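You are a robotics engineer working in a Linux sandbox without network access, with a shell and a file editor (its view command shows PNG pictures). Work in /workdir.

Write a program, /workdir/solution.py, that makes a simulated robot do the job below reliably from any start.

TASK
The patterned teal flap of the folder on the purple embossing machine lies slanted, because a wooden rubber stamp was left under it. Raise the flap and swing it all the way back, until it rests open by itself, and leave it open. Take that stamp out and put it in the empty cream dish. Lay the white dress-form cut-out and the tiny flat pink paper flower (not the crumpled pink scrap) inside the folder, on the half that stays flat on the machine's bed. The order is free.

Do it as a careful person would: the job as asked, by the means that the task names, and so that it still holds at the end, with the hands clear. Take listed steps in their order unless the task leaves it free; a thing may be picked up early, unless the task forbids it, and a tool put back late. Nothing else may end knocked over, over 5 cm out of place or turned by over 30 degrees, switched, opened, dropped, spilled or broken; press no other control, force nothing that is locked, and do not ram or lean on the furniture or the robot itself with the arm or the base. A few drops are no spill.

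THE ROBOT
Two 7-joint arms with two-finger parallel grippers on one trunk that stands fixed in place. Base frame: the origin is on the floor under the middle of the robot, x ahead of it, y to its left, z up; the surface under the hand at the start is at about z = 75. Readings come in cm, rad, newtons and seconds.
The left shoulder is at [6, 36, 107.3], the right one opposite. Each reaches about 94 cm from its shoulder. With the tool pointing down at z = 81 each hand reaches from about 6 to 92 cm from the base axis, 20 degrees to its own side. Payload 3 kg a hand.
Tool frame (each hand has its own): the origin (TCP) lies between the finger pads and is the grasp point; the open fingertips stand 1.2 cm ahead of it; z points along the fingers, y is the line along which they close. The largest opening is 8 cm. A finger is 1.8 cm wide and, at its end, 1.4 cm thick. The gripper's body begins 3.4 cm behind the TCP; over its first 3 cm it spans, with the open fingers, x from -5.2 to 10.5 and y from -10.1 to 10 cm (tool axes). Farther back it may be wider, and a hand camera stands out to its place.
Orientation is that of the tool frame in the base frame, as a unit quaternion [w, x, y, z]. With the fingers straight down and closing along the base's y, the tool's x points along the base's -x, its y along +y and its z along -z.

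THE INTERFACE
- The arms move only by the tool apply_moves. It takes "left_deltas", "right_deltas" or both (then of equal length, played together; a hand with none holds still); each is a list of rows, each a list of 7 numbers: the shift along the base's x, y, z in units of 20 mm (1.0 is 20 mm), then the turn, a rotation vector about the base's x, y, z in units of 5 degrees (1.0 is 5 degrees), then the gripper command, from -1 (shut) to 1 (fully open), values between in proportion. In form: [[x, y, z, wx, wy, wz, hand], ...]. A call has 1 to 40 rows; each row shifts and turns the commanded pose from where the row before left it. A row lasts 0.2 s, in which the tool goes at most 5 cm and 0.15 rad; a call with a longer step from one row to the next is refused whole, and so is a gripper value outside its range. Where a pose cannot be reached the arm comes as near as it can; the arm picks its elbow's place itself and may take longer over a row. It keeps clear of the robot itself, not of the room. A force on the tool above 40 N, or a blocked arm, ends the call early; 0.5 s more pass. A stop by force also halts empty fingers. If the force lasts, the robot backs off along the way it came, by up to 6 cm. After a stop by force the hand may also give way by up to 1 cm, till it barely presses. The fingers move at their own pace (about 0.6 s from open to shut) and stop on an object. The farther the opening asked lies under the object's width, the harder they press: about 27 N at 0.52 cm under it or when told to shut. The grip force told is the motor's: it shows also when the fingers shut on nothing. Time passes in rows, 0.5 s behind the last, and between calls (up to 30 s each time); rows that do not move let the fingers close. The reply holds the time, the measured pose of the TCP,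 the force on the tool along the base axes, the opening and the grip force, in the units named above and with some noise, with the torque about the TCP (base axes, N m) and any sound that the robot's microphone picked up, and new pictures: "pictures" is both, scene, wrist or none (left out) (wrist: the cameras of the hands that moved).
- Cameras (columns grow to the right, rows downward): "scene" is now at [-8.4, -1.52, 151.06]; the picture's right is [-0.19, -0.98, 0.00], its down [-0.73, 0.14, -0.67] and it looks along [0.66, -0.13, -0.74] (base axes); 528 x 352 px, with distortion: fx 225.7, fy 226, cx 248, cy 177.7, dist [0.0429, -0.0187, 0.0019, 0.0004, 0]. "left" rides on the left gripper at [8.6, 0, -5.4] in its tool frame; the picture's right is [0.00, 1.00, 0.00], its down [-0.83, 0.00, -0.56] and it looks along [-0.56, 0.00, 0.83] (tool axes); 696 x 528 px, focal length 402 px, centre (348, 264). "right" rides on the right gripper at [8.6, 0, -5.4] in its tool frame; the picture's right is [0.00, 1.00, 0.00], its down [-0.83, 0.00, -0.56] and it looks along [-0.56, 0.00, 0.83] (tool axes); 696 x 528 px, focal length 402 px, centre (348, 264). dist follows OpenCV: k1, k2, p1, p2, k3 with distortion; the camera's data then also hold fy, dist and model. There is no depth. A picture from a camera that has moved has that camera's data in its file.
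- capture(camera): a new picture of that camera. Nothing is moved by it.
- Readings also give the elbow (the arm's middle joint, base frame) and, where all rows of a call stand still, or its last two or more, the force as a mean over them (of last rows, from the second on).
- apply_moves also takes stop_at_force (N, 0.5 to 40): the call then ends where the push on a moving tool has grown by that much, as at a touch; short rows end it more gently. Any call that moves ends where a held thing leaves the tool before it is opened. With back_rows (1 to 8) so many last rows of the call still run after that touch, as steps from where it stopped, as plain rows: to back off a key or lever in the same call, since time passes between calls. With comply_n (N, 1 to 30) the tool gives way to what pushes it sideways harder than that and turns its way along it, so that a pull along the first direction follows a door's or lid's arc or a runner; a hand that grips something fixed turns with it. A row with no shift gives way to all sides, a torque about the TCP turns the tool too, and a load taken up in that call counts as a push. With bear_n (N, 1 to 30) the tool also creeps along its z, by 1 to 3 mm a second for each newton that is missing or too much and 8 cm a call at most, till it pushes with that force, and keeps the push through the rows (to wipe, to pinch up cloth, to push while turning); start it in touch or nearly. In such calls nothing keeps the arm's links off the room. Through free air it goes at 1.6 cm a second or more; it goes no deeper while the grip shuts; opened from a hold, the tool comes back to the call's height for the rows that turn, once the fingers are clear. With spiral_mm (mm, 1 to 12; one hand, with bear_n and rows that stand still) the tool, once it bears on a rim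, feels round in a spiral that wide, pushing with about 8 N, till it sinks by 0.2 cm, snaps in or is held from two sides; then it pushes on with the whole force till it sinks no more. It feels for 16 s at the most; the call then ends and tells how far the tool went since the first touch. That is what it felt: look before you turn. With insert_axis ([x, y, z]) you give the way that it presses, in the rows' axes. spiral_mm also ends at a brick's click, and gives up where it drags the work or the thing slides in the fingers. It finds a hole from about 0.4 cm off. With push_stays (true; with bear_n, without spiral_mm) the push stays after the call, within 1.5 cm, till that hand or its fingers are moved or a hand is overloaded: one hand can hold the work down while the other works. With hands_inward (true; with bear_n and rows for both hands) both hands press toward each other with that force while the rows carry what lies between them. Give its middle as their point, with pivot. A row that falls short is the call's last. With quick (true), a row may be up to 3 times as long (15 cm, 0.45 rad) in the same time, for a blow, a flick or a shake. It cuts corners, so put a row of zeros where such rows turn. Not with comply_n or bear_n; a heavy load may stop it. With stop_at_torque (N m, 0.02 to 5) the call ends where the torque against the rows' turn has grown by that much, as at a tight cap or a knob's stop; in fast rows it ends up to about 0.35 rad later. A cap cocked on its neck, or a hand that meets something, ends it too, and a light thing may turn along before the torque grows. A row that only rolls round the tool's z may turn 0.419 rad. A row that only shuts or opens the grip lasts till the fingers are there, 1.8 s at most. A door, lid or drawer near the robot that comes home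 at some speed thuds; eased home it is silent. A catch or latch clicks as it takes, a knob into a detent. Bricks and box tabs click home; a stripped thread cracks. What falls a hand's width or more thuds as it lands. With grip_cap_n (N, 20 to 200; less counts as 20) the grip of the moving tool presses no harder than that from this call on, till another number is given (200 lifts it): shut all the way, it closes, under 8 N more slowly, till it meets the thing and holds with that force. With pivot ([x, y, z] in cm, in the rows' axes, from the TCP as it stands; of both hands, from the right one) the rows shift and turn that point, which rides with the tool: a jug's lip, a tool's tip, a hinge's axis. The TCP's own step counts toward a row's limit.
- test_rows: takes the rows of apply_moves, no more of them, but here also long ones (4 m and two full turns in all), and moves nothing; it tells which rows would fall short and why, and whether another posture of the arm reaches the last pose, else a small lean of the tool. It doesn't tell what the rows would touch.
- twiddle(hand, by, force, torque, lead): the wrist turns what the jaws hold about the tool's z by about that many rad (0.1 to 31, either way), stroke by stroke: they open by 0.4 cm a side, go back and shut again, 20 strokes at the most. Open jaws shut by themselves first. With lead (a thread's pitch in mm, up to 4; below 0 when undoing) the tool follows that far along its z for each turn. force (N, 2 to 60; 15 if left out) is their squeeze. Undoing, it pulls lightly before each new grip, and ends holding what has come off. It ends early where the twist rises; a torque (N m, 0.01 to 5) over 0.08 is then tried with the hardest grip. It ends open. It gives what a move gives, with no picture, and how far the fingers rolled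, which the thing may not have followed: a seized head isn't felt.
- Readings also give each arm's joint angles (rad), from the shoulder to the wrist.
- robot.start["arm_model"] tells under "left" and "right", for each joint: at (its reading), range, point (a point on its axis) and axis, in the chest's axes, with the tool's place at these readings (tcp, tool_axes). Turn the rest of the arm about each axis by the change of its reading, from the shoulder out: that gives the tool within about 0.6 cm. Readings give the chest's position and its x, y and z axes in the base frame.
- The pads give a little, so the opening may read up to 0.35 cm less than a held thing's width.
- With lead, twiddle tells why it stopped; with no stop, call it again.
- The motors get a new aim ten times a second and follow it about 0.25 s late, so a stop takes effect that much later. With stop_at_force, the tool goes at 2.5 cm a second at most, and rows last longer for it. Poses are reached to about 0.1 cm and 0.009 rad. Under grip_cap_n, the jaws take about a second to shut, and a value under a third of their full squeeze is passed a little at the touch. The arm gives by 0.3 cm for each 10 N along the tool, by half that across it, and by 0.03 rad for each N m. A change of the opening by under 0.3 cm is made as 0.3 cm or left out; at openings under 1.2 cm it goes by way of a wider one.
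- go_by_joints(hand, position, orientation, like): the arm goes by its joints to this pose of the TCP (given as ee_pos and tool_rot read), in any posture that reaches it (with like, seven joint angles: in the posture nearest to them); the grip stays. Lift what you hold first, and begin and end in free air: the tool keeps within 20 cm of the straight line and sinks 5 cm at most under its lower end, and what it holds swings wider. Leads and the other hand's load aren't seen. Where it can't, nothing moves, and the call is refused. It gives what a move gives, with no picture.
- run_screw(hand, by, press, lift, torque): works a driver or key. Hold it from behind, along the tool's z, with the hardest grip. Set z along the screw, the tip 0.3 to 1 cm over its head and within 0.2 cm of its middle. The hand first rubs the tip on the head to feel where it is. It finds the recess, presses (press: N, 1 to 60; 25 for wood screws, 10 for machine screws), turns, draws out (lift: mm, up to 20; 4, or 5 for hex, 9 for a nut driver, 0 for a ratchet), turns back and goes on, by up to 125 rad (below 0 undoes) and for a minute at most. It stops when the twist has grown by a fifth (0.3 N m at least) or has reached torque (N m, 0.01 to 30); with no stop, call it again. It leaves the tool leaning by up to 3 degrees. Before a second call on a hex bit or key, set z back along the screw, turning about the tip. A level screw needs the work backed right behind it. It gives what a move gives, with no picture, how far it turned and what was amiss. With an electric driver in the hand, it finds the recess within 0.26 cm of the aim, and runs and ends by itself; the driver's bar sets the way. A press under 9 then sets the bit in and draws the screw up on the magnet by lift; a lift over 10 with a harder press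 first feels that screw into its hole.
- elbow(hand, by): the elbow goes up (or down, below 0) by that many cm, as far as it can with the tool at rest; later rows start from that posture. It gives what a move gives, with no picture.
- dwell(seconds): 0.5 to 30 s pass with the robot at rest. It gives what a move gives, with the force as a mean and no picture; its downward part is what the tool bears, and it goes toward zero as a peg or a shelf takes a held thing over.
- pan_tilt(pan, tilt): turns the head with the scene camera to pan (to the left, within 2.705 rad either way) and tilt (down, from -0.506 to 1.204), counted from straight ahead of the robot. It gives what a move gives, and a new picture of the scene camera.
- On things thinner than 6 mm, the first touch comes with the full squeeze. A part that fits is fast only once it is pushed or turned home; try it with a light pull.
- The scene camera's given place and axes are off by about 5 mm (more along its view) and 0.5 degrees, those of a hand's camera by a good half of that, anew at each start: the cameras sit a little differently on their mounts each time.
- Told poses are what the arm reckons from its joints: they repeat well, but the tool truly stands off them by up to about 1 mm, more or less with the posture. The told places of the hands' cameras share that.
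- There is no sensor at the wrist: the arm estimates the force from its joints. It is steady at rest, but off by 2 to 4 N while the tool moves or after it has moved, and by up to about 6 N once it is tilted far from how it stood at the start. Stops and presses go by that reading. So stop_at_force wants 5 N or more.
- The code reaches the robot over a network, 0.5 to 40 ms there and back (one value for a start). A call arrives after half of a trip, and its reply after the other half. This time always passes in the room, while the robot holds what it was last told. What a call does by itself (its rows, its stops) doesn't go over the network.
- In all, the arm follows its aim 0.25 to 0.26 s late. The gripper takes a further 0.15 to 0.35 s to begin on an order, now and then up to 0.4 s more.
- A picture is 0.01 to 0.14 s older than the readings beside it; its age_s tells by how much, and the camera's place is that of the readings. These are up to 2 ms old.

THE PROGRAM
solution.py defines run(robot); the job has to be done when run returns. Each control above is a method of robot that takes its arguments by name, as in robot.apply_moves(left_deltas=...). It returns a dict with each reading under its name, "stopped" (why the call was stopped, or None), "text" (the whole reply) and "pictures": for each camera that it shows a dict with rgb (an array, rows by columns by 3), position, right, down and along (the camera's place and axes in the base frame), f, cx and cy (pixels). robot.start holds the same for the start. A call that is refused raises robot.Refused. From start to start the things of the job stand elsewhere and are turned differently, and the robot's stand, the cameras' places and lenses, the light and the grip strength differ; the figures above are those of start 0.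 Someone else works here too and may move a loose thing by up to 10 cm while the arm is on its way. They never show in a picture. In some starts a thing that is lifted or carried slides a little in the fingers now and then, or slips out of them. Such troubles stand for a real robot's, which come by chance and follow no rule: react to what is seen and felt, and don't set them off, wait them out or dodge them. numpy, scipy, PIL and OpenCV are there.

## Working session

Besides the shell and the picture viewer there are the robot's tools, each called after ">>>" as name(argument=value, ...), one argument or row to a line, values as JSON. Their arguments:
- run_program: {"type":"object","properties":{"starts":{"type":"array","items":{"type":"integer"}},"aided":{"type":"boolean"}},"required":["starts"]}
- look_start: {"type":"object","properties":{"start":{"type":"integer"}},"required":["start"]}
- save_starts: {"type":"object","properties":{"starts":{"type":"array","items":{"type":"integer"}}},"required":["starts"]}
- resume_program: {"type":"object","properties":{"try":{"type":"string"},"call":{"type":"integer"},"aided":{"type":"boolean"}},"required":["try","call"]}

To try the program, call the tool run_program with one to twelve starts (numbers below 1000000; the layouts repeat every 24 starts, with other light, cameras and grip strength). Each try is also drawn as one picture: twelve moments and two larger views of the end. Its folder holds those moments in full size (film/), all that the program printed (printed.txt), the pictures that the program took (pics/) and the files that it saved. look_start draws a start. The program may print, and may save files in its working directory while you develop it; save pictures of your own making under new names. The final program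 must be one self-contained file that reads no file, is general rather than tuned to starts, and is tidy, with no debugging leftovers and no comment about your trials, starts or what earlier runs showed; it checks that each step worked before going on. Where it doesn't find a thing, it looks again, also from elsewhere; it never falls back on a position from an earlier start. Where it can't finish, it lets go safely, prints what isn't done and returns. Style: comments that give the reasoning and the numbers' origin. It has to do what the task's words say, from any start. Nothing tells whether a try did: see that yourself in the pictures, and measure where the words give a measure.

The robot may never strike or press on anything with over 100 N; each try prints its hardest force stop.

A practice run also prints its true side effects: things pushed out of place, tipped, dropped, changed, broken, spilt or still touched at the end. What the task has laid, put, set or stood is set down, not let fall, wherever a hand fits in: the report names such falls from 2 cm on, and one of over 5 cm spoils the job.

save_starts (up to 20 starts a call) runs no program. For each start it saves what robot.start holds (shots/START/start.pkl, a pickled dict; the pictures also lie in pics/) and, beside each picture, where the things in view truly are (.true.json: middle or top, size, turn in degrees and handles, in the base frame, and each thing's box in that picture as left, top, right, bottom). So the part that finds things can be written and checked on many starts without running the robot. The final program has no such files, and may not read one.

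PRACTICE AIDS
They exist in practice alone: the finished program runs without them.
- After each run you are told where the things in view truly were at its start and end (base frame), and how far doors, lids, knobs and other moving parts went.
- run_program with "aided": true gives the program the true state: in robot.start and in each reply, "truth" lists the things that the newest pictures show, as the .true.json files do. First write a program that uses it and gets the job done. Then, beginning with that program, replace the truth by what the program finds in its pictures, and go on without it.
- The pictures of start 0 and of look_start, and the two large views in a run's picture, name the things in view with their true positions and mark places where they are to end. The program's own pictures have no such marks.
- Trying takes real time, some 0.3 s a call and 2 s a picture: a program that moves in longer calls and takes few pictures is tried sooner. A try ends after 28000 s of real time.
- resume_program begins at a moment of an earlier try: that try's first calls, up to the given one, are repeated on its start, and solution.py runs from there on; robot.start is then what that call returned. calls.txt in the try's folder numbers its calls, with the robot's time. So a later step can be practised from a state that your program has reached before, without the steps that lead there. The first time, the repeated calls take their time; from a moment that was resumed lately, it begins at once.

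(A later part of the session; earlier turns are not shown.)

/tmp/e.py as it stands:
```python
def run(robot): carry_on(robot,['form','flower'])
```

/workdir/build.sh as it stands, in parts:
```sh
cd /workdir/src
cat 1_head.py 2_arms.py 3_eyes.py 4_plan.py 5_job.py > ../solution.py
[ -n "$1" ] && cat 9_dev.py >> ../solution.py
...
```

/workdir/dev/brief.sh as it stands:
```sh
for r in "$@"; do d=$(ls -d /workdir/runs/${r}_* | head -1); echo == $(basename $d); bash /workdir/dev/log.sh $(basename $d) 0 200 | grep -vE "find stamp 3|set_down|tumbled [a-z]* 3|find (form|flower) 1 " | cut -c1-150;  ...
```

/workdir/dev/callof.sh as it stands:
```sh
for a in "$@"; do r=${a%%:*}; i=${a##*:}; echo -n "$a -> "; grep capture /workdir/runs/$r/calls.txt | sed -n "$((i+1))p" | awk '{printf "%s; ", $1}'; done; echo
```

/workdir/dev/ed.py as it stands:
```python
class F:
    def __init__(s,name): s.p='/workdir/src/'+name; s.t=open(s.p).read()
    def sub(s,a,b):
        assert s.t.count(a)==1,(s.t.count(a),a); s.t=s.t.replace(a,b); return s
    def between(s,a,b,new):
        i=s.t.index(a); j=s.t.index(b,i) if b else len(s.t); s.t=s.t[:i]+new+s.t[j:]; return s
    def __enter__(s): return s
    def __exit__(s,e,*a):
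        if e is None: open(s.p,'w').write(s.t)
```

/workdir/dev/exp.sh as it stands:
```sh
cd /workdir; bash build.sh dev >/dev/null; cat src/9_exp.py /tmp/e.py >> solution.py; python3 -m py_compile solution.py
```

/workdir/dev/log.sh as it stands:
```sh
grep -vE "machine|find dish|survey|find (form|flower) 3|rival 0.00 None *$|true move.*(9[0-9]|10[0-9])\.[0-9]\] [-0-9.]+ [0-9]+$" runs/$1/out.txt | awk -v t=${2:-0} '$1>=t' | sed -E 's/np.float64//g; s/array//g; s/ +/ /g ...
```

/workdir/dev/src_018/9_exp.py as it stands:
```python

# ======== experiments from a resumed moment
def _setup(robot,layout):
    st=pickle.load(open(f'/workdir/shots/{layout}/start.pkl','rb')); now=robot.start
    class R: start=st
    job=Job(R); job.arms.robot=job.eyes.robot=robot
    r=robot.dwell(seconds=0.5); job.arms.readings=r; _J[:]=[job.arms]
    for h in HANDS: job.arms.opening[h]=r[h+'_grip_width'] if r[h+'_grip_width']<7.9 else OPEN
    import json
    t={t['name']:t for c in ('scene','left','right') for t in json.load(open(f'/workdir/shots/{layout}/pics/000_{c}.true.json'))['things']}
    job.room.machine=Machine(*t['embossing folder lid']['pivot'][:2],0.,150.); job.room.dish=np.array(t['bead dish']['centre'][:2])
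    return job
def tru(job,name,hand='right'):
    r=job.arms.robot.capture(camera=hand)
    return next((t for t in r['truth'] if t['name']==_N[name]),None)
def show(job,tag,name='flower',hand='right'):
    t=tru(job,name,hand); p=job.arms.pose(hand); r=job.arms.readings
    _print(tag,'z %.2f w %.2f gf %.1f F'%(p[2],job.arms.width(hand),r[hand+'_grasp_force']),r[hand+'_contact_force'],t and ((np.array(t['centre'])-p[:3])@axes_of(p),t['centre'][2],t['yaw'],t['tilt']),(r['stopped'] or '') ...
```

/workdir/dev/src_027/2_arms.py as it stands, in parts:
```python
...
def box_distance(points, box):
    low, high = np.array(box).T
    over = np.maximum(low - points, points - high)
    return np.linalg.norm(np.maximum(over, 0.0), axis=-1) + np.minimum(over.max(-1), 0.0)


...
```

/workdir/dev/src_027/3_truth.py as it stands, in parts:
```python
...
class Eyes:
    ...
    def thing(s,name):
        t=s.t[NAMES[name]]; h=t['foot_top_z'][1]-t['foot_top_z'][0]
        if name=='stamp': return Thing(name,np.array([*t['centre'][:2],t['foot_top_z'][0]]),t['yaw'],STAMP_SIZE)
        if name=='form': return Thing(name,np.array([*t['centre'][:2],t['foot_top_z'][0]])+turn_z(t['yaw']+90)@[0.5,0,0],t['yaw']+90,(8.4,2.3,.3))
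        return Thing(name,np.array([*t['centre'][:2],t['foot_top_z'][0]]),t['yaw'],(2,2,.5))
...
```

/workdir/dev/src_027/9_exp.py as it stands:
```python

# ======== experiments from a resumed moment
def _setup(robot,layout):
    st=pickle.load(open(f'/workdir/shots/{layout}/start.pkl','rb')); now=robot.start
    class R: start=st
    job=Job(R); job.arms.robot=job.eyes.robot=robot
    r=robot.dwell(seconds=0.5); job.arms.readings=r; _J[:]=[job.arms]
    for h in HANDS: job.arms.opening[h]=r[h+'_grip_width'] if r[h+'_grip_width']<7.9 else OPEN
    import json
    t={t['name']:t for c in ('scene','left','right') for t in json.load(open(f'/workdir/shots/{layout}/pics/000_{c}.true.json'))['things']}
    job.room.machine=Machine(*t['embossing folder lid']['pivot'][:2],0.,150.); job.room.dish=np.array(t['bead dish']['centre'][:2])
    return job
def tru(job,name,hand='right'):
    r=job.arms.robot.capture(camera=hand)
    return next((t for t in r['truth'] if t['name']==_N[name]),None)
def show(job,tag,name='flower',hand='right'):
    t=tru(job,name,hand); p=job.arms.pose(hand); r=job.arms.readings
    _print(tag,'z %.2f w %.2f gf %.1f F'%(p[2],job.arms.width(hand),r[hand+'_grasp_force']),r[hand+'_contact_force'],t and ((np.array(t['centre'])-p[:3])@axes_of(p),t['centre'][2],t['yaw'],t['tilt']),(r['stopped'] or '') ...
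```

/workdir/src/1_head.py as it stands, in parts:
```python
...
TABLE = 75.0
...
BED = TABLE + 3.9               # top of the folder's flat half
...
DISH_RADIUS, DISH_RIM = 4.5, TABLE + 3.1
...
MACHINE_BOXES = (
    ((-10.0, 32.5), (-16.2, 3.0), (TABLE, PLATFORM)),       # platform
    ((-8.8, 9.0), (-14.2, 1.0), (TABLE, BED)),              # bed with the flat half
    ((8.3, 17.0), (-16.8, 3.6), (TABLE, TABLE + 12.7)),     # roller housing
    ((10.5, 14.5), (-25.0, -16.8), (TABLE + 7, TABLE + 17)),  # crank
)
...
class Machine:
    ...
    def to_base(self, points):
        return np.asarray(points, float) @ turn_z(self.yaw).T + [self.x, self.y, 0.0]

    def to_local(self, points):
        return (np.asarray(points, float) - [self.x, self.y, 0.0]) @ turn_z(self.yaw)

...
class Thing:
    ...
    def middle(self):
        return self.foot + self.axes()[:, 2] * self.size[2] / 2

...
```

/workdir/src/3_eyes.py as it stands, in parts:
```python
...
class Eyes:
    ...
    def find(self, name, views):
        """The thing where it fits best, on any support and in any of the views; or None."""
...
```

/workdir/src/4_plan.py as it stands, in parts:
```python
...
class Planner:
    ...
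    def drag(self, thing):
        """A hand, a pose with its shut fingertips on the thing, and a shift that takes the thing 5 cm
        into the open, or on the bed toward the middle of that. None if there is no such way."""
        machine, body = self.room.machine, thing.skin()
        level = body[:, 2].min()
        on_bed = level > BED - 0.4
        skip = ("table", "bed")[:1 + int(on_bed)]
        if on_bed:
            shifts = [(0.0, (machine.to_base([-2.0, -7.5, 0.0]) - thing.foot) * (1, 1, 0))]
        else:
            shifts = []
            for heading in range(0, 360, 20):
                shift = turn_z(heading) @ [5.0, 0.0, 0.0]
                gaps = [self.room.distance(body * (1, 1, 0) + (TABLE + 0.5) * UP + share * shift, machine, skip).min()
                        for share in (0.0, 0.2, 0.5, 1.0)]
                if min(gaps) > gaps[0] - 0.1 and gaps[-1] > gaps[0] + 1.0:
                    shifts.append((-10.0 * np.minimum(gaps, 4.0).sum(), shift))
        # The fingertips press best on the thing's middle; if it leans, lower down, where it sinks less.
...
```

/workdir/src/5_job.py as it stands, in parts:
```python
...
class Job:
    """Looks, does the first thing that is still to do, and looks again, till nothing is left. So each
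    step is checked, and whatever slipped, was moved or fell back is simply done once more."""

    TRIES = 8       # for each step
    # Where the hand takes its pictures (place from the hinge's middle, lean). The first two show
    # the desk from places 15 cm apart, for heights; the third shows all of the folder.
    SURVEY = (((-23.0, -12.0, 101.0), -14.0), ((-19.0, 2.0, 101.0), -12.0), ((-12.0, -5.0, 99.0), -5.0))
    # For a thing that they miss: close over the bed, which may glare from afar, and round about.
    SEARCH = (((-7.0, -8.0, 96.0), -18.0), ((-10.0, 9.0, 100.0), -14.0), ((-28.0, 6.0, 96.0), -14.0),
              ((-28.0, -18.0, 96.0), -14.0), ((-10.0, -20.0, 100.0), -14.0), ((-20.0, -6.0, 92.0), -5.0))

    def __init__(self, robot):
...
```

>>> resume_program(
  try="031_start13",
  call=189,
  aided=true,
)

```text
start 13: the program ran to its end; ended at 840 s after 118 calls; force stops 0; side effects: stamp hello tipped; flower pink is still touched; stamp hello was dropped, not set down; picture: runs/039_start13/film.png
truly, at the start (base frame, cm): embossing folder lid middle [76.1, -7.2, 81.4], turned to 20.5 degrees (shut 0.0, open 150.0); rubber stamp middle [75.9, -10.5, 80.2], turned -90.0 degrees; dish top [65.2, 10.0, 75.7], turned -82.0 degrees; chipboard dress form middle [51.8, -10.0, 75.2], turned -90.0 degrees; embossing folder top [75.9, -7.5, 78.9], turned -90.0 degrees; paper flower middle [51.0, -2.0, 75.3], turned -90.0 degrees; punch lever middle [61.8, -27.5, 80.6], turned to -0.0 degrees (shut 0.0, open 20.0); circle punch middle [58.5, -29.5, 77.5], turned -90.0 degrees; bead tub middle [53.0, 9.0, 77.8], turned -90.0 degrees; card strip middle [55.5, -18.5, 75.0], turned -86.0 degrees; card kit pack middle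 [61.2, -42.9, 75.6], turned -110.0 degrees; paper pad middle [56.4, -45.4, 75.2], turned -110.0 degrees; bead dish middle [65.2, 10.0, 76.6], turned -82.0 degrees; cream rosette middle [68.6, -42.7, 76.7]; blush rosette middle [72.2, -46.0, 78.6]; crumpled paper scrap middle [75.4, -23.8, 76.0]
truly, at the end (base frame, cm): embossing folder lid middle [76.1, 4.9, 82.4], turned to 150.0 degrees (shut 0.0, open 150.0); rubber stamp middle [57.7, -10.8, 76.3], turned -66.0 degrees; dish top [65.2, 10.0, 75.7], turned -82.0 degrees; chipboard dress form middle [74.1, -10.2, 79.0], turned -91.0 degrees; embossing folder top [75.9, -7.5, 78.9], turned -90.0 degrees; paper flower middle [43.2, -27.0, 102.1], turned -67.0 degrees; punch lever middle [61.8, -27.5, 80.6], turned to -0.0 degrees (shut 0.0, open 20.0); circle punch middle [58.5, -29.5, 77.5], turned -90.0 degrees; card strip middle [55.5, -18.5, 75.0], turned -86.0 degrees; paper pad middle [56.4, -45.4, 75.2], turned -110.0 degrees; card kit pack middle [61.2, -42.9, 75.6], turned -110.0 degrees; bead tub middle [53.0, 9.0, 77.8], turned -90.0 degrees; card blank middle [35.0, -50.0, 75.0], turned -90.0 degrees; cream rosette middle [68.6, -42.7, 76.7]; bead dish middle [65.2, 10.0, 76.6], turned -82.0 degrees; blush rosette middle [72.2, -46.0, 78.6]
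truly, parts that move: embossing folder lid turns from 0 (shut) to 150 (open) degrees: 20.5 at the start, 20.5 to 150 on the way, 150 at the end; punch lever turns from 0 (shut) to 20 (open) degrees: -0 at the start, -0 to -0 on the way, -0 at the end; punch ram slides from 0 (shut) to 16 (open) mm: -0 at the start, -0 to -0 on the way, -0 at the end; embosser bed slides from 0 (shut) to 228 (open) mm: 0 at the start, 0 to 0.1 on the way, 0.1 at the end; embosser crank turns from 0 (shut) to 360 (open) degrees: 0 at the start, 0 to 0.6 on the way, 0.6 at the end; embosser roller turns from 0 (shut) to 360 (open) degrees: 0 at the start, 0 to 0.3 on the way, 0.3 at the end
GAVE UP the flower is not to be seen {'flower': 6}
```

```bash
cd /workdir; bash dev/brief.sh 038 039
```

```text
== 038_start1
502 fetch ('flower', 'folder', (151.0), None)
502 drag ('flower', ([-10.54, -3.42, 75.25]), ('right', ([-11.3 , -3.66, 76.7 ]), ([ 0., 0., -5.]), ([-4.7 , -1.71, 0. ])))
533 touch right [64.85 0.47 76.65] F [0.3, -0.4, 1.2]
544 MOVE right None off [-0.12 -0.09 -0.5 0. 0. 0.46]
548 true move paper flower [65.5, 0.7, 75.2] -> [60.9, -1.0, 75.2] -126.0 180
552 fetch ('flower', 'folder', (151.0), ('right', ([60.84, -1.1 , 76.2 , 5. , 0. , 0. ]), 2.0))
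581 touch right [60.89 -0.94 76.24] F [0.8, -1.4, 0.7]
585 pick (True, 0.71, 0.0, None)
592 touch right [72.24 -0.17 80.59] F [0.9, 0.0, -0.8]
594 touch right [72.12 -0.14 80.61] F [2.2, -0.8, 0.4]
600 true move paper flower [60.9, -1.0, 75.2] -> [72.0, -0.2, 79.1] -69.0 180
600 strip [72.1 -0.2 80.1 60. 0. 0. ]
609 DONE {'flower': 2}
== 039_start13
486 fetch ('flower', 'folder', (150.0), None)
486 drag ('flower', ([-9.08, -3.7 , 77.85]), ('right', ([-10.23, -3.7 , 79.3 ]), ([ 0., 0., -5.]), ([-5., 0., 0.])))
515 touch right [65.87 -4.57 80.14] F [-0.2, 0.7, 1.1]
518 touch right [65.85 -4.61 80.1 ] F [0.4, 0.7, 0.3]
527 MOVE right None off [ 0.79 -0.01 -3.87 0. 0.11 -0.11]
529 MOVE right None off [-0.43 -0.01 -0.54 0.11 -0.11 0.46]
537 fetch ('flower', 'folder', (150.0), None)
537 drag ('flower', ([-8.92, -3.78, 77.85]), ('right', ([-10.18, -3.78, 79.28]), ([ 0., 0., -10.]), ([-5., 0., 0.])))
567 touch right [65.92 -4.65 80.16] F [0.1, 0.4, 1.2]
568 touch right [65.92 -4.72 80.22] F [-0.2, 0.2, -0.1]
578 MOVE right None off [ 1.39 -0.03 -3.89 -0.23 0.21 -0.69]
580 MOVE right None off [-0.61 0.03 -0.79 0.11 -0.22 0.92]
588 fetch ('flower', 'folder', (149.0), None)
588 drag ('flower', ([-8.92, -3.78, 77.85]), ('right', ([-10.18, -3.78, 79.28]), ([ 0., 0., -10.]), ([-5., 0., 0.])))
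617 touch right [65.92 -4.6 80.2 ] F [1.0, 0.2, 0.4]
619 touch right [65.87 -4.7 80.11] F [0.0, -0.7, 0.8]
628 MOVE right None off [ 1.41 -0.08 -3.82 -0.23 0.33 -0.8 ]
631 MOVE right None off [-0.72 0.09 -0.79 0.12 -0.11 0.8 ]
639 fetch ('flower', 'folder', (149.0), None)
639 drag ('flower', ([-8.92, -3.9 , 77.85]), ('right', ([-10.18, -3.9 , 79.28]), ([ 0., 0., -10.]), ([-5., 0., 0.])))
667 touch right [65.97 -4.79 80.2 ] F [-0.2, 0.6, 0.9]
669 touch right [65.88 -4.81 80.16] F [0.7, 0.2, -0.1]
678 MOVE right None off [ 1.54 -0.03 -3.87 0. 0.11 -0.92]
681 MOVE right None off [-0.73 0.03 -0.88 0. -0. 0.92]
685 true move paper flower [66.9, -4.7, 78.6] -> [66.9, -5.2, 78.6] -112.0 56
689 fetch ('flower', 'folder', (149.0), None)
689 drag ('flower', ([-8.92, -4.38, 77.85]), ('right', ([-10.64, -4.6 , 79.3 ]), ([30., 0., 0.]), ([-5., 0., 0.])))
720 touch right [65.45 -5.47 79.63] F [1.2, -0.5, -0.8]
722 touch right [65.46 -5.46 79.25] F [1.2, -0.3, -0.1]
731 MOVE right None off [ 0.31 0.12 -3.12 -0.14 0.34 -0.38]
734 MOVE right None off [-0.41 -0.11 -0.56 -0.11 -0.15 0.55]
738 true move paper flower [66.9, -5.2, 78.6] -> [66.8, -4.4, 78.6] -84.0 56
742 fetch ('flower', 'folder', (149.0), None)
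742 drag ('flower', ([-9.08, -3.62, 77.85]), ('right', ([-10.23, -3.62, 79.3 ]), ([ 0., 0., -5.]), ([-5., 0., 0.])))
773 touch right [65.96 -4.53 79.22] F [0.1, 1.8, 1.2]
782 MOVE right None off [ 0.56 0.02 -2.55 0.23 0.47 -0.46]
784 MOVE right None off [-0.32 -0.01 -0.61 0. -0.12 0.57]
835 GAVE UP the flower is not to be seen {'flower': 6}
```

```bash
cd /workdir; cat > /tmp/p.py <<'EOF'
from ed import F
with F('3_eyes.py') as f:
    f.between('''        """What the thing may lie on:''','''    def find(self, name, views):''','''        """What the thing may lie on: its height, the middle and reach of the search, and where it is. The
        platform's ledge is so narrow that what lies on it leans on the bed, and is taken at that height."""
        machine, dish = self.room.machine, self.room.dish

        def on_machine(points):
            return box_distance(machine.to_local(points)[..., :2], MACHINE_BOXES[0][:2]) < 0

        def in_dish(points):
            return np.linalg.norm(points[..., :2] - dish, axis=-1) < DISH_RADIUS

        desk, bed = machine.to_base([-14.0, -6.0, 0.0])[:2], machine.to_base([0.0, -6.5, 0.0])[:2]
        if name == "dish":
            return [(TABLE, desk, 32.0, lambda points: ~on_machine(points))]
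        return [(TABLE, desk, 32.0, lambda points: ~on_machine(points) & ~in_dish(points)),
                (TABLE + (1.2 if name == "stamp" else 0.7), dish, 9.0, in_dish),
                (BED, bed, 15.0, on_machine)]

''')
EOF
PYTHONPATH=/workdir/dev python3 /tmp/p.py; bash dev/exp.sh
```

```text
(no output)
```

>>> resume_program(
  try="031_start13",
  call=189,
  aided=true,
)

```text
start 13: the program ran to its end; ended at 598 s after 52 calls; force stops 0; side effects: stamp hello tipped; stamp hello was dropped, not set down; picture: runs/040_start13/film.png
truly, at the start (base frame, cm): embossing folder lid middle [76.1, -7.2, 81.4], turned to 20.5 degrees (shut 0.0, open 150.0); rubber stamp middle [75.9, -10.5, 80.2], turned -90.0 degrees; dish top [65.2, 10.0, 75.7], turned -82.0 degrees; chipboard dress form middle [51.8, -10.0, 75.2], turned -90.0 degrees; embossing folder top [75.9, -7.5, 78.9], turned -90.0 degrees; paper flower middle [51.0, -2.0, 75.3], turned -90.0 degrees; punch lever middle [61.8, -27.5, 80.6], turned to -0.0 degrees (shut 0.0, open 20.0); circle punch middle [58.5, -29.5, 77.5], turned -90.0 degrees; bead tub middle [53.0, 9.0, 77.8], turned -90.0 degrees; card strip middle [55.5, -18.5, 75.0], turned -86.0 degrees; card kit pack middle [61.2, -42.9, 75.6], turned -110.0 degrees; paper pad middle [56.4, -45.4, 75.2], turned -110.0 degrees; bead dish middle [65.2, 10.0, 76.6], turned -82.0 degrees; cream rosette middle [68.6, -42.7, 76.7]; blush rosette middle [72.2, -46.0, 78.6]; crumpled paper scrap middle [75.4, -23.8, 76.0]
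truly, at the end (base frame, cm): embossing folder lid middle [76.1, 4.9, 82.4], turned to 150.0 degrees (shut 0.0, open 150.0); rubber stamp middle [57.7, -10.8, 76.3], turned -66.0 degrees; dish top [65.2, 10.0, 75.7], turned -82.0 degrees; chipboard dress form middle [74.1, -10.2, 79.0], turned -91.0 degrees; embossing folder top [75.9, -7.5, 78.9], turned -90.0 degrees; paper flower middle [72.0, -5.3, 79.1], turned 4.0 degrees; punch lever middle [61.8, -27.5, 80.6], turned to -0.0 degrees (shut 0.0, open 20.0); circle punch middle [58.5, -29.5, 77.5], turned -90.0 degrees; card strip middle [55.5, -18.5, 75.0], turned -86.0 degrees; paper pad middle [56.4, -45.4, 75.2], turned -110.0 degrees; card kit pack middle [61.2, -42.9, 75.6], turned -110.0 degrees; bead tub middle [53.0, 9.0, 77.8], turned -90.0 degrees; card blank middle [35.0, -50.0, 75.0], turned -90.0 degrees; cream rosette middle [68.6, -42.7, 76.7]; bead dish middle [65.2, 10.0, 76.6], turned -82.0 degrees; blush rosette middle [72.2, -46.0, 78.6]
truly, parts that move: embossing folder lid turns from 0 (shut) to 150 (open) degrees: 20.5 at the start, 20.5 to 150 on the way, 150 at the end; punch lever turns from 0 (shut) to 20 (open) degrees: -0 at the start, -0 to -0 on the way, -0 at the end; punch ram slides from 0 (shut) to 16 (open) mm: -0 at the start, -0 to -0 on the way, -0 at the end; embosser bed slides from 0 (shut) to 228 (open) mm: 0 at the start, 0 to 0.2 on the way, 0.2 at the end; embosser crank turns from 0 (shut) to 360 (open) degrees: 0.1 at the start, 0.1 to 1.6 on the way, 1.6 at the end; embosser roller turns from 0 (shut) to 360 (open) degrees: 0 at the start, 0 to 0.8 on the way, 0.8 at the end
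DONE {'flower': 2}
```

```bash
cd /workdir; bash dev/log.sh 040_start13 0 40
```

```text
486 fetch ('flower', 'folder', (149.0), ('right', ([66.58, -4.72, 80.1 , 15. , 0. , 0. ]), 2.0))
504 find flower 1 pic 3 fit 0.51 rival 0.00 (([66.42, -4.8 , 78.9 ]), 58) [-0.48 -0.3 1.2 ]
512 touch right [66.36 -4.75 80.05] F [0.8, -1.2, 0.2]
519 pick (False, 4.43, 0.1, None)
523 true move paper flower [66.9, -4.5, 78.6] -> [64.5, -3.3, 75.2] -57.0 180
527 fetch ('flower', 'folder', (149.0), ('right', ([64.62, -3.38, 76.2 , 3. , 0. , 0. ]), 2.0))
543 find flower 1 pic 7 fit 0.50 rival 0.00 (([64.56, -3.42, 75. ]), 18) [ 0.06 -0.12 0. ]
552 touch right [64.57 -3.41 76.24] F [1.6, 0.7, 0.3]
556 pick (True, 0.89, 0.3, None)
563 touch right [72.16 -5.23 80.63] F [1.2, 0.4, 1.3]
565 touch right [72.1 -5.15 80.62] F [1.6, 0.0, 0.7]
571 true move paper flower [64.5, -3.3, 75.2] -> [72.0, -5.3, 79.1] 4.0 180
571 find flower 1 pic 8 fit 0.50 rival 0.00 (([72.08, -5.3 , 78.9 ]), 6) [ 0.08 -0. 0. ]
571 strip [72.1 -5.2 80.1 60. 0. 0. ]
580 DONE {'flower': 2}
```

```bash
cd /workdir; echo "def run(robot): carry_on(robot,['stamp'],True)" > /tmp/e.py; bash dev/exp.sh; bash dev/callof.sh 014_start26:7
```

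```text
014_start26:7 -> 41; 
```

>>> resume_program(
  try="017_start8",
  call=41,
  aided=true,
)

```text
start 8: the program ran to its end; ended at 394 s after 120 calls; force stops 0; side effects: none; picture: runs/041_start8/film.png
truly, at the start (base frame, cm): embossing folder lid middle [81.1, 7.8, 81.4], turned to 20.5 degrees (shut 0.0, open 150.0); rubber stamp middle [80.9, 4.5, 80.2], turned -90.0 degrees; dish top [65.3, 13.8, 75.7], turned 173.0 degrees; chipboard dress form middle [56.8, 5.0, 75.2], turned -90.0 degrees; embossing folder top [80.9, 7.5, 78.9], turned -90.0 degrees; paper flower middle [56.0, 13.0, 75.3], turned -90.0 degrees; bead tub middle [58.0, 24.0, 77.8], turned -90.0 degrees; punch lever middle [66.8, -12.5, 80.6], turned to -0.0 degrees (shut 0.0, open 20.0); circle punch middle [63.5, -14.5, 77.5], turned -90.0 degrees; bead dish middle [65.3, 13.8, 76.6], turned 173.0 degrees; card strip middle [60.5, -3.5, 75.0], turned -86.0 degrees; card kit pack middle [66.2, -27.9, 75.6], turned -109.0 degrees; paper pad middle [61.4, -30.4, 75.2], turned -109.0 degrees
truly, at the end (base frame, cm): embossing folder lid middle [81.1, 19.9, 82.4], turned to 150.0 degrees (shut 0.0, open 150.0); rubber stamp middle [65.1, 13.8, 77.4], turned 92.0 degrees; dish top [65.3, 13.8, 75.7], turned 172.0 degrees; chipboard dress form middle [56.8, 5.0, 75.2], turned -90.0 degrees; embossing folder top [80.9, 7.5, 78.9], turned -90.0 degrees; paper flower middle [56.0, 13.0, 75.3], turned -90.0 degrees; bead tub middle [58.0, 24.0, 77.8], turned -90.0 degrees; card blank middle [40.0, -35.0, 75.0], turned -90.0 degrees; paper pad middle [61.4, -30.4, 75.2], turned -109.0 degrees; card kit pack middle [66.2, -27.9, 75.6], turned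 -109.0 degrees; punch lever middle [66.8, -12.5, 80.6], turned to -0.0 degrees (shut 0.0, open 20.0); punch ram middle [66.5, -12.5, 78.6], slid to -0.0 (shut 0.0, open 1.6); bead dish middle [65.3, 13.8, 76.6], turned 172.0 degrees; circle punch middle [63.5, -14.5, 77.5], turned -90.0 degrees; cream rosette middle [73.6, -27.7, 76.7]; card strip middle [59.8, -6.4, 75.0], turned -90.0 degrees
truly, parts that move: embossing folder lid turns from 0 (shut) to 150 (open) degrees: 20.5 at the start, 20.5 to 150 on the way, 150 at the end; punch lever turns from 0 (shut) to 20 (open) degrees: -0 at the start, -0 to -0 on the way, -0 at the end; embosser bed slides from 0 (shut) to 228 (open) mm: -0 at the start, -0 to 0.1 on the way, 0.1 at the end; embosser crank turns from 0 (shut) to 360 (open) degrees: -0 at the start, -0 to 0.4 on the way, 0.4 at the end; embosser roller turns from 0 (shut) to 360 (open) degrees: -0 at the start, -0 to 0.2 on the way, 0.2 at the end; punch ram slides from 0 (shut) to 16 (open) mm: -0 at the start, -0 to -0 on the way, -0 at the end
DONE {'stamp': 4, 'flap': 1}
```

>>> resume_program(
  try="017_start26",
  call=41,
  aided=true,
)

```text
start 26: the program ran to its end; ended at 240 s after 46 calls; force stops 0; side effects: none; picture: runs/042_start26/film.png
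truly, at the start (base frame, cm): embossing folder lid middle [76.1, -2.2, 81.4], turned to 20.5 degrees (shut 0.0, open 150.0); rubber stamp middle [75.9, -5.5, 80.2], turned -90.0 degrees; dish top [63.4, 14.8, 75.7], turned -167.0 degrees; chipboard dress form middle [51.8, -5.0, 75.2], turned -90.0 degrees; embossing folder top [75.9, -2.5, 78.9], turned -90.0 degrees; paper flower middle [51.0, 3.0, 75.3], turned -90.0 degrees; punch lever middle [61.8, -22.5, 80.6], turned to -0.0 degrees (shut 0.0, open 20.0); embosser crank middle [88.5, -15.2, 87.7], turned to -0.0 degrees (shut 0.0, open 360.0); circle punch middle [58.5, -24.5, 77.5], turned -90.0 degrees; crumpled paper scrap middle [75.4, -18.8, 76.0]; card strip middle [55.5, -13.5, 75.0], turned -86.0 degrees; embosser bed middle [76.1, -2.5, 78.5], slid to -0.0 (shut 0.0, open 22.8); rinse glass middle [85.0, -23.0, 79.3], turned -90.0 degrees; cream rosette middle [68.6, -37.7, 76.7]; blush rosette middle [72.2, -41.0, 78.6]; card kit pack middle [61.2, -37.9, 75.6], turned -110.0 degrees
truly, at the end (base frame, cm): embossing folder lid middle [76.1, 4.9, 85.7], turned to 97.3 degrees (shut 0.0, open 150.0); rubber stamp middle [63.2, 14.8, 77.4], turned -45.0 degrees; dish top [63.4, 14.9, 75.7], turned -168.0 degrees; chipboard dress form middle [51.8, -5.0, 75.2], turned -90.0 degrees; embossing folder top [75.9, -2.5, 78.9], turned -90.0 degrees; paper flower middle [51.0, 3.0, 75.3], turned -90.0 degrees; punch lever middle [61.8, -22.5, 80.6], turned to -0.0 degrees (shut 0.0, open 20.0); punch ram middle [61.5, -22.5, 78.6], slid to -0.0 (shut 0.0, open 1.6); bead tub middle [53.0, 14.0, 77.8], turned -90.0 degrees; circle punch middle [58.5, -24.5, 77.5], turned -90.0 degrees; paper pad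 middle [56.4, -40.4, 75.2], turned -110.0 degrees; card kit pack middle [61.2, -37.9, 75.6], turned -110.0 degrees; card blank middle [35.0, -45.0, 75.0], turned -90.0 degrees; card strip middle [55.5, -13.5, 75.0], turned -86.0 degrees; bead dish middle [63.4, 14.9, 76.6], turned -168.0 degrees; cream rosette middle [68.6, -37.7, 76.7]
truly, parts that move: embossing folder lid turns from 0 (shut) to 150 (open) degrees: 20.5 at the start, 20.5 to 97.3 on the way, 97.3 at the end; punch lever turns from 0 (shut) to 20 (open) degrees: -0 at the start, -0 to -0 on the way, -0 at the end; embosser crank turns from 0 (shut) to 360 (open) degrees: -0 at the start, -0 to -0 on the way, 0 at the end; embosser bed slides from 0 (shut) to 228 (open) mm: -0 at the start, -0 to -0 on the way, 0 at the end; embosser roller turns from 0 (shut) to 360 (open) degrees: -0 at the start, -0 to -0 on the way, 0 at the end; punch ram slides from 0 (shut) to 16 (open) mm: -0 at the start, -0 to -0 on the way, -0 at the end
DONE {'stamp': 2}
```

>>> resume_program(
  try="016_start3",
  call=42,
  aided=true,
)

```text
start 3: the program ran to its end; ended at 217 s after 49 calls; force stops 0; side effects: none; picture: runs/043_start3/film.png
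truly, at the start (base frame, cm): embossing folder lid middle [86.1, -12.2, 81.4], turned to 20.5 degrees (shut 0.0, open 150.0); rubber stamp middle [85.9, -15.5, 80.2], turned -90.0 degrees; dish top [78.1, 3.6, 75.7], turned -176.0 degrees; chipboard dress form middle [61.8, -15.0, 75.2], turned -90.0 degrees; embossing folder top [85.9, -12.5, 78.9], turned -90.0 degrees; paper flower middle [61.0, -7.0, 75.3], turned -90.0 degrees; bead tub middle [63.0, 4.0, 77.8], turned -90.0 degrees; bead dish middle [78.1, 3.6, 76.6], turned -176.0 degrees; punch lever middle [71.8, -32.5, 80.6], turned to -0.0 degrees (shut 0.0, open 20.0); card strip middle [65.5, -23.5, 75.0], turned -86.0 degrees; circle punch middle [68.5, -34.5, 77.5], turned -90.0 degrees
truly, at the end (base frame, cm): embossing folder lid middle [86.1, -4.9, 85.6], turned to 98.5 degrees (shut 0.0, open 150.0); rubber stamp middle [78.1, 3.6, 77.4], turned -151.0 degrees; dish top [78.1, 3.6, 75.7], turned -177.0 degrees; chipboard dress form middle [61.8, -15.0, 75.2], turned -90.0 degrees; embossing folder top [85.9, -12.5, 78.9], turned -90.0 degrees; paper flower middle [61.0, -7.0, 75.3], turned -90.0 degrees; punch lever middle [71.8, -32.5, 80.6], turned to -0.0 degrees (shut 0.0, open 20.0); card strip middle [65.5, -23.5, 75.0], turned -86.0 degrees; punch ram middle [71.5, -32.5, 78.6], slid to -0.0 (shut 0.0, open 1.6); circle punch middle [68.5, -34.5, 77.5], turned -90.0 degrees; card blank middle [45.0, -55.0, 75.0], turned -90.0 degrees; paper pad middle [66.4, -50.4, 75.2], turned -110.0 degrees; bead tub middle [63.0, 4.0, 77.8], turned -90.0 degrees; card kit pack middle [71.2, -47.9, 75.6], turned -110.0 degrees
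truly, parts that move: embossing folder lid turns from 0 (shut) to 150 (open) degrees: 20.5 at the start, 20.5 to 98.5 on the way, 98.5 at the end; punch lever turns from 0 (shut) to 20 (open) degrees: -0 at the start, -0 to -0 on the way, -0 at the end; embosser bed slides from 0 (shut) to 228 (open) mm: -0 at the start, -0 to -0 on the way, 0 at the end; embosser crank turns from 0 (shut) to 360 (open) degrees: -0 at the start, -0 to -0 on the way, 0 at the end; embosser roller turns from 0 (shut) to 360 (open) degrees: -0 at the start, -0 to -0 on the way, 0 at the end; punch ram slides from 0 (shut) to 16 (open) mm: -0 at the start, -0 to -0 on the way, -0 at the end
DONE {'stamp': 2}
```

>>> resume_program(
  try="017_start0",
  call=42,
  aided=true,
)

```text
start 0: the program ran to its end; ended at 639 s after 191 calls; force stops 0; side effects: stamp hello tipped; picture: runs/044_start0/film.png
truly, at the start (base frame, cm): embossing folder lid middle [81.1, -7.2, 81.4], turned to 20.5 degrees (shut 0.0, open 150.0); rubber stamp middle [80.9, -10.5, 80.2], turned -90.0 degrees; dish top [71.0, 9.7, 75.7], turned -19.0 degrees; chipboard dress form middle [56.8, -10.0, 75.2], turned -90.0 degrees; embossing folder top [80.9, -7.5, 78.9], turned -90.0 degrees; paper flower middle [56.0, -2.0, 75.3], turned -90.0 degrees; punch lever middle [66.8, -27.5, 80.6], turned to -0.0 degrees (shut 0.0, open 20.0); bead tub middle [58.0, 9.0, 77.8], turned -90.0 degrees; circle punch middle [63.5, -29.5, 77.5], turned -90.0 degrees; card strip middle [60.5, -18.5, 75.0], turned -86.0 degrees; bead dish middle [71.0, 9.7, 76.6], turned -19.0 degrees; card kit pack middle [66.2, -42.9, 75.6], turned -110.0 degrees; paper pad middle [61.4, -45.4, 75.2],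 turned -110.0 degrees
truly, at the end (base frame, cm): embossing folder lid middle [81.3, 4.9, 82.4], turned to 150.0 degrees (shut 0.0, open 150.0); rubber stamp middle [79.9, -8.2, 80.5], turned -78.0 degrees; dish top [71.0, 9.7, 75.7], turned -19.0 degrees; chipboard dress form middle [56.8, -10.0, 75.2], turned -90.0 degrees; embossing folder top [81.1, -7.5, 78.9], turned -90.0 degrees; paper flower middle [56.0, -2.0, 75.3], turned -90.0 degrees; punch lever middle [66.8, -27.5, 80.6], turned to -0.0 degrees (shut 0.0, open 20.0); circle punch middle [63.5, -29.5, 77.5], turned -90.0 degrees; card strip middle [60.5, -18.5, 75.0], turned -86.0 degrees; card blank middle [40.0, -50.0, 75.0], turned -90.0 degrees; bead tub middle [57.8, 9.0, 77.8], turned -90.0 degrees; paper pad middle [61.4, -45.4, 75.2], turned -110.0 degrees; card kit pack middle [66.2, -42.9, 75.6], turned -110.0 degrees; cream rosette middle [73.6, -42.7, 76.7]; bead dish middle [71.0, 9.7, 76.6], turned -19.0 degrees; blush rosette middle [77.2, -46.0, 78.6]
truly, parts that move: embossing folder lid turns from 0 (shut) to 150 (open) degrees: 20.5 at the start, 20.5 to 150 on the way, 150 at the end; punch lever turns from 0 (shut) to 20 (open) degrees: -0 at the start, -0 to -0 on the way, -0 at the end; embosser bed slides from 0 (shut) to 228 (open) mm: -0 at the start, -0 to 1.7 on the way, 1.7 at the end; embosser crank turns from 0 (shut) to 360 (open) degrees: -0 at the start, -0 to 10.8 on the way, 10.8 at the end; embosser roller turns from 0 (shut) to 360 (open) degrees: -0 at the start, -0 to 5.4 on the way, 5.4 at the end; punch ram slides from 0 (shut) to 16 (open) mm: -0 at the start, -0 to -0 on the way, -0 at the end
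GAVE UP 8 tries with the stamp failed {'stamp': 9, 'flap': 1}
```

```bash
cd /workdir; bash dev/brief.sh 041 042 043 044 | grep -v "find stamp 1"
```

```text
== 041_start8
119 tumbled stamp 5 ('fit 0.39', 180, -1, (3.2, 5.8), ([ 0.1 , -0.14, -0.11])) (([-15.1, -9.5, 76.3]), -90.0, 180)
119 fetch ('stamp', 'dish', (99.0), None)
119 fetch ('stamp', 'dish', 150.0, None)
119 fetch ('stamp', 'folder', (99.0), None)
119 fetch ('stamp', 'folder', 150.0, None)
119 fetch ('stamp', 'dish', (99.0), None)
119 drag ('stamp', ([-15. , -9.64, 76.19]), ('right', ([-15. , -9.64, 78.69]), ([-30., 0., 0.]), ([-2.5 , -4.33, 0. ])))
146 touch right [66.17 4.38 78.83] F [-0.2, 0.5, 0.8]
155 MOVE right None off [ 0.35 0.27 -0.07 -0.11 0.22 -0.06]
157 MOVE right None off [-0.18 -0.15 -0.53 -0. -0.19 0.17]
165 true move rubber stamp [66.0, 4.6, 76.3] -> [61.6, -1.5, 76.3] -90.0 180
184 tumbled stamp 5 ('fit 0.37', 180, 0, (3.2, 5.8), ([ 0.04, -0.09, -0.06])) (([-19.5, -15.6, 76.3]), -90.0, 180)
184 fetch ('stamp', 'dish', (99.0), None)
184 fetch ('stamp', 'dish', 150.0, None)
184 fetch ('stamp', 'folder', (99.0), ('right', ([ 60.95, -1.58, 76.82, 179.65, -0.21, -35. ]), 5.8))
215 pick (True, 5.73, 42.4, None)
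227 touch right [77.79 5.33 81.6 ] F [0.4, -0.7, 1.8]
238 true move rubber stamp [61.6, -1.5, 76.3] -> [77.7, 5.3, 80.5] 121.0 90
257 tumbled stamp 5 ('fit 0.37', -90, 30, (3.2, 5.8), ([ 0.24, -0.07, -0.05])) (([-3.4, -8.8, 80.5]), 121.0, 90)
257 fetch ('stamp', 'dish', (99.0), None)
257 fetch ('stamp', 'dish', 150.0, None)
257 fetch ('stamp', 'folder', (99.0), None)
257 fetch ('stamp', 'folder', 150.0, ('left', ([ 78.14, 5.69, 81.44, 30.08, -23. , 9.79]), 5.8))
257 swing (150.0, ('left', ([78.1 , 15.99, 90.95, 0.63, -8.94, -8.03]), ([ 78.1 , 24.58, 85.05, 0.63, -34.99, -2.13])))
308 tumbled stamp 5 ('fit 0.36', -90, 30, (3.2, 5.8), ([ 0.21, -0.06, -0.04])) (([-3.4, -8.8, 80.5]), 121.0, 90)
308 fetch ('stamp', 'dish', (150.0), None)
308 fetch ('stamp', 'dish', 101.0, None)
308 fetch ('stamp', 'folder', (150.0), ('left', ([ 78.11, 5.71, 81.45, 30.23, -23.03, 9.73]), 5.8))
325 pick (True, 6.01, 41.5, None)
333 touch left [77.41 5.43 82.01] F [0.7, 1.9, -1.0]
335 touch left [77.32 5.52 82.02] F [0.8, 2.4, -1.1]
343 true move rubber stamp [77.7, 5.3, 80.5] -> [77.6, 5.8, 80.2] 95.0 0
347 fetch ('stamp', 'dish', (150.0), ('left', ([77.66, 5.64, 81.6 , 6. , 0. , 0. ]), 5.8))
367 pick (True, 5.73, 41.9, None)
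370 true move rubber stamp [77.6, 5.8, 80.2] -> [65.2, 13.7, 81.3] 89.0 0
381 true move rubber stamp [65.2, 13.7, 81.3] -> [65.1, 13.8, 77.4] 92.0 6
384 DONE {'stamp': 4, 'flap': 1}
== 042_start26
112 fetch ('stamp', 'dish', (97.0), None)
112 fetch ('stamp', 'dish', 150.0, None)
112 fetch ('stamp', 'folder', (97.0), None)
112 fetch ('stamp', 'folder', 150.0, None)
112 fetch ('stamp', 'dish', (97.0), None)
112 drag ('stamp', ([-17.4, 6.4, 76.3]), ('right', ([-17.57, 6.1 , 78.8 ]), ([60., 0., 0.]), ([-2.5 , -4.33, 0. ])))
153 touch right [58.59 10.27 78.84] F [-0.8, 0.9, 0.7]
162 MOVE right None off [ 0.32 0.37 -0.09 0.26 0.6 -0.58]
164 MOVE right None off [-0.19 -0.37 -0.57 0. -0.19 0.55]
170 true move rubber stamp [58.6, 10.7, 76.3] -> [57.0, 7.4, 76.3] -65.0 0
173 fetch ('stamp', 'dish', (97.0), ('left', ([ 57.04, 6.96, 77.68, -64. , 10.74, 0.79]), 3.2)) cpu 13
209 pick (True, 3.15, 43.0, None)
212 true move rubber stamp [57.0, 7.4, 76.3] -> [63.1, 14.6, 81.4] -45.0 4
226 true move rubber stamp [63.1, 14.6, 81.4] -> [63.2, 14.8, 77.4] -45.0 7
229 DONE {'stamp': 2}
== 043_start3
101 fetch ('stamp', 'dish', (98.0), ('left', ([71.66, 4.18, 77.7 , -8. , 0. , 0. ]), 5.8)) cpu 15
130 true move rubber stamp [71.6, 4.2, 76.3] -> [71.0, 2.8, 76.3] -98.0 0
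136 touch left [71.49 3.72 78.83] F [-1.0, -0.2, 1.0]
139 touch left [71.49 3.65 78.84] F [-1.0, 0.4, 2.2]
140 pick (False, 8.01, 0.1, None)
148 true move rubber stamp [71.0, 2.8, 76.3] -> [68.9, -2.0, 76.3] -98.0 0
152 fetch ('stamp', 'dish', (98.0), ('left', ([68.9 , -2.02, 77.7 , -8. , 0. , 0. ]), 5.8))
184 pick (True, 5.69, 43.2, None)
188 true move rubber stamp [68.9, -2.0, 76.3] -> [77.9, 3.6, 81.4] -149.0 0
202 true move rubber stamp [77.9, 3.6, 81.4] -> [78.1, 3.6, 77.4] -151.0 2
206 DONE {'stamp': 2}
== 044_start0
119 tumbled stamp 5 ('fit 0.29', 180, -175, (3.2, 5.8), ([ 0.3 , 0. , -0.35])) (([-18.8, 10.7, 76.3]), -84.0, 180)
119 fetch ('stamp', 'dish', (98.0), None)
119 fetch ('stamp', 'dish', 150.0, None)
119 fetch ('stamp', 'folder', (98.0), ('right', ([ 62.09, 9.76, 76.64, 184.52, 1.97, -24.92]), 5.8))
142 touch right [62.04 9.82 78.6 ] F [-1.7, 0.1, 1.2]
143 touch right [62.04 9.84 78.57] F [-2.9, 0.9, -0.7]
145 touch right [62.05 9.7 78.61] F [-2.9, 0.3, 0.1]
147 pick (False, 8.0, 0.0, None)
175 tumbled stamp 5 ('fit 0.29', -180, 5, (3.2, 5.8), ([ 0.27, -0.04, -0.32])) (([-18.8, 10.7, 76.3]), -84.0, 180)
175 fetch ('stamp', 'dish', (98.0), None)
175 fetch ('stamp', 'dish', 150.0, None)
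175 fetch ('stamp', 'folder', (98.0), ('right', ([ 62.07, 9.72, 76.67, 184.87, 2.12, -24.91]), 5.8))
197 touch right [62.05 9.72 78.59] F [-2.5, -0.4, 0.1]
198 touch right [62.05 9.69 78.56] F [-2.7, 0.4, 0.7]
201 touch right [62.05 9.76 78.61] F [-1.6, 0.5, 2.1]
203 pick (False, 8.0, 0.0, None)
231 tumbled stamp 5 ('fit 0.29', -180, -173, (3.2, 5.8), ([ 0.19, -0.1 , -0.17])) (([-18.8, 10.7, 76.3]), -84.0, 180)
231 fetch ('stamp', 'dish', (98.0), None)
231 fetch ('stamp', 'dish', 150.0, None)
231 fetch ('stamp', 'folder', (98.0), ('right', ([ 62.09, 9.65, 76.85, 186.9 , 2.4 , -19.86]), 5.8))
254 touch right [62.01 9.62 78.05] F [-2.9, -1.7, 1.6]
256 touch right [62.1 9.74 78.01] F [-3.5, -1.9, 0.0]
258 pick (False, 8.0, 0.1, None)
286 tumbled stamp 5 ('fit 0.29', -180, -172, (3.2, 5.8), ([ 0.14, -0.18, -0.1 ])) (([-18.8, 10.7, 76.3]), -84.0, 180)
286 fetch ('stamp', 'dish', (98.0), None)
286 fetch ('stamp', 'dish', 150.0, None)
286 fetch ('stamp', 'folder', (98.0), None)
286 fetch ('stamp', 'folder', 150.0, None)
286 fetch ('stamp', 'dish', (98.0), None)
286 drag ('stamp', ([-18.66, 10.52, 76.2 ]), ('right', ([-18.66, 10.52, 78.7 ]), ([0., 0., 0.]), ([0.87, 4.92, 0. ])))
308 touch right [62.45 9.61 78.81] F [-1.5, -0.2, 2.2]
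319 MOVE right None off [-0.18 0.03 -0.38 0. 0.11 0.11]
324 true move rubber stamp [62.3, 9.8, 76.3] -> [63.2, 14.7, 76.3] -84.0 180
350 tumbled stamp 5 ('fit 0.32', 180, 6, (3.2, 5.8), ([ 0.16, -0.01, -0.27])) (([-17.9, 15.6, 76.3]), -84.0, 180)
350 fetch ('stamp', 'dish', (98.0), None)
350 fetch ('stamp', 'dish', 150.0, None)
350 fetch ('stamp', 'folder', (98.0), None)
350 fetch ('stamp', 'folder', 150.0, ('left', ([ 63.83, 15.05, 76.68, 6.23, -17.62, 23.22]), 5.8))
350 swing (150.0, ('left', ([78.1 , 0.78, 90.98, 0.56, -7.95, -8.03]), ([ 78.1 , 9.58, 85.05, 0.63, -34.99, -2.13])))
411 tumbled stamp 5 ('fit 0.31', -180, -175, (3.2, 5.8), ([ 0.22, -0.01, -0.32])) (([-17.9, 15.6, 76.3]), -84.0, 180)
411 fetch ('stamp', 'dish', (149.0), None)
411 fetch ('stamp', 'dish', 101.0, None)
411 fetch ('stamp', 'folder', (149.0), ('left', ([ 63.99, 15.03, 76.58, 5.22, -17.67, 28.51]), 5.8))
442 pick (True, 6.05, 27.3, None)
454 touch left [77.65 -9.53 81.92] F [3.7, -0.7, -3.7]
456 touch left [77.67 -9.58 81.89] F [1.5, -0.2, -1.5]
467 true move rubber stamp [63.2, 14.7, 76.3] -> [77.1, -9.1, 80.5] -78.0 90
489 tumbled stamp 5 ('fit 0.41', -90, 12, (3.2, 5.8), ([ 0.23, -0.05, -0.1 ])) (([-4. , -8.2, 80.5]), -78.0, 90)
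489 fetch ('stamp', 'dish', (149.0), None)
489 fetch ('stamp', 'dish', 101.0, None)
489 fetch ('stamp', 'folder', (149.0), None)
489 fetch ('stamp', 'folder', 101.0, None)
489 fetch ('stamp', 'dish', (149.0), None)
489 drag ('stamp', ([-3.77, -8.25, 80.4 ]), ('right', ([-3.77, -8.25, 83.2 ]), ([0., 0., 0.]), ([ 3.04, 1.02, -0. ])))
507 touch right [77.4 -9.09 83.31] F [0.0, -0.1, 0.5]
516 MOVE right None off [-0.06 -0.03 -0.48 0. -0.11 0. ]
520 true move rubber stamp [77.1, -9.1, 80.5] -> [79.4, -8.4, 80.5] -78.0 90
539 tumbled stamp 5 ('fit 0.43', 90, -169, (3.2, 5.8), ([ 0.36, 0.03, -0.12])) (([-1.7, -7.5, 80.5]), -78.0, 90)
539 fetch ('stamp', 'dish', (148.0), None)
539 fetch ('stamp', 'dish', 101.0, None)
539 fetch ('stamp', 'folder', (148.0), None)
539 fetch ('stamp', 'folder', 101.0, None)
539 fetch ('stamp', 'dish', (148.0), None)
539 drag ('stamp', ([-1.34, -7.47, 80.38]), ('right', ([-1.34, -7.47, 83.18]), ([0., 0., 0.]), ([ 0.62, 0.22, -0. ])))
556 touch right [79.78 -8.35 83.3 ] F [-0.5, -0.2, 0.9]
560 MOVE right None off [-0.06 -0.03 -0.54 0. -0.11 0.11]
565 true move rubber stamp [79.4, -8.4, 80.5] -> [79.8, -8.2, 80.5] -78.0 90
585 tumbled stamp 5 ('fit 0.43', 90, -169, (3.2, 5.8), ([ 0.32, -0.04, -0.12])) (([-1.3, -7.3, 80.5]), -78.0, 90)
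585 fetch ('stamp', 'dish', (147.0), None)
585 fetch ('stamp', 'dish', 101.0, None)
585 fetch ('stamp', 'folder', (147.0), None)
585 fetch ('stamp', 'folder', 101.0, None)
585 fetch ('stamp', 'dish', (147.0), None)
585 drag ('stamp', ([-0.98, -7.34, 80.38]), ('right', ([-0.98, -7.34, 83.18]), ([0., 0., 0.]), ([ 0.26, 0.07, -0. ])))
601 touch right [80.19 -8.16 83.25] F [-2.3, -0.5, 2.0]
605 MOVE right None off [-0.02 0.07 -0.55 0. 0. 0. ]
629 tumbled stamp 5 ('fit 0.44', 90, -169, (3.2, 5.8), ([ 0.29, 0.04, -0.12])) (([-1.2, -7.3, 80.5]), -78.0, 90)
629 fetch ('stamp', 'dish', (148.0), None)
629 fetch ('stamp', 'dish', 101.0, None)
629 fetch ('stamp', 'folder', (148.0), None)
629 fetch ('stamp', 'folder', 101.0, None)
629 GAVE UP 8 tries with the stamp failed {'stamp': 9, 'flap': 1}
```

```bash
cd /workdir; cat > /tmp/p.py <<'EOF'
from ed import F
with F('4_plan.py') as f:
    f.sub('''            shifts = [(0.0, (machine.to_base([-2.0, -7.5, 0.0]) - thing.foot) * (1, 1, 0))]
''','''            shift = (machine.to_base([-3.0, -8.0, 0.0]) - thing.middle()) * (1, 1, 0)
            shifts = [(0.0, shift)] if np.linalg.norm(shift) > 1.0 else []
''')
with F('5_job.py') as f:
    f.sub('TRIES = 8       #','TRIES = 10      #')
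EOF
PYTHONPATH=/workdir/dev python3 /tmp/p.py; bash build.sh dev
```

```text
1468 ../solution.py
```

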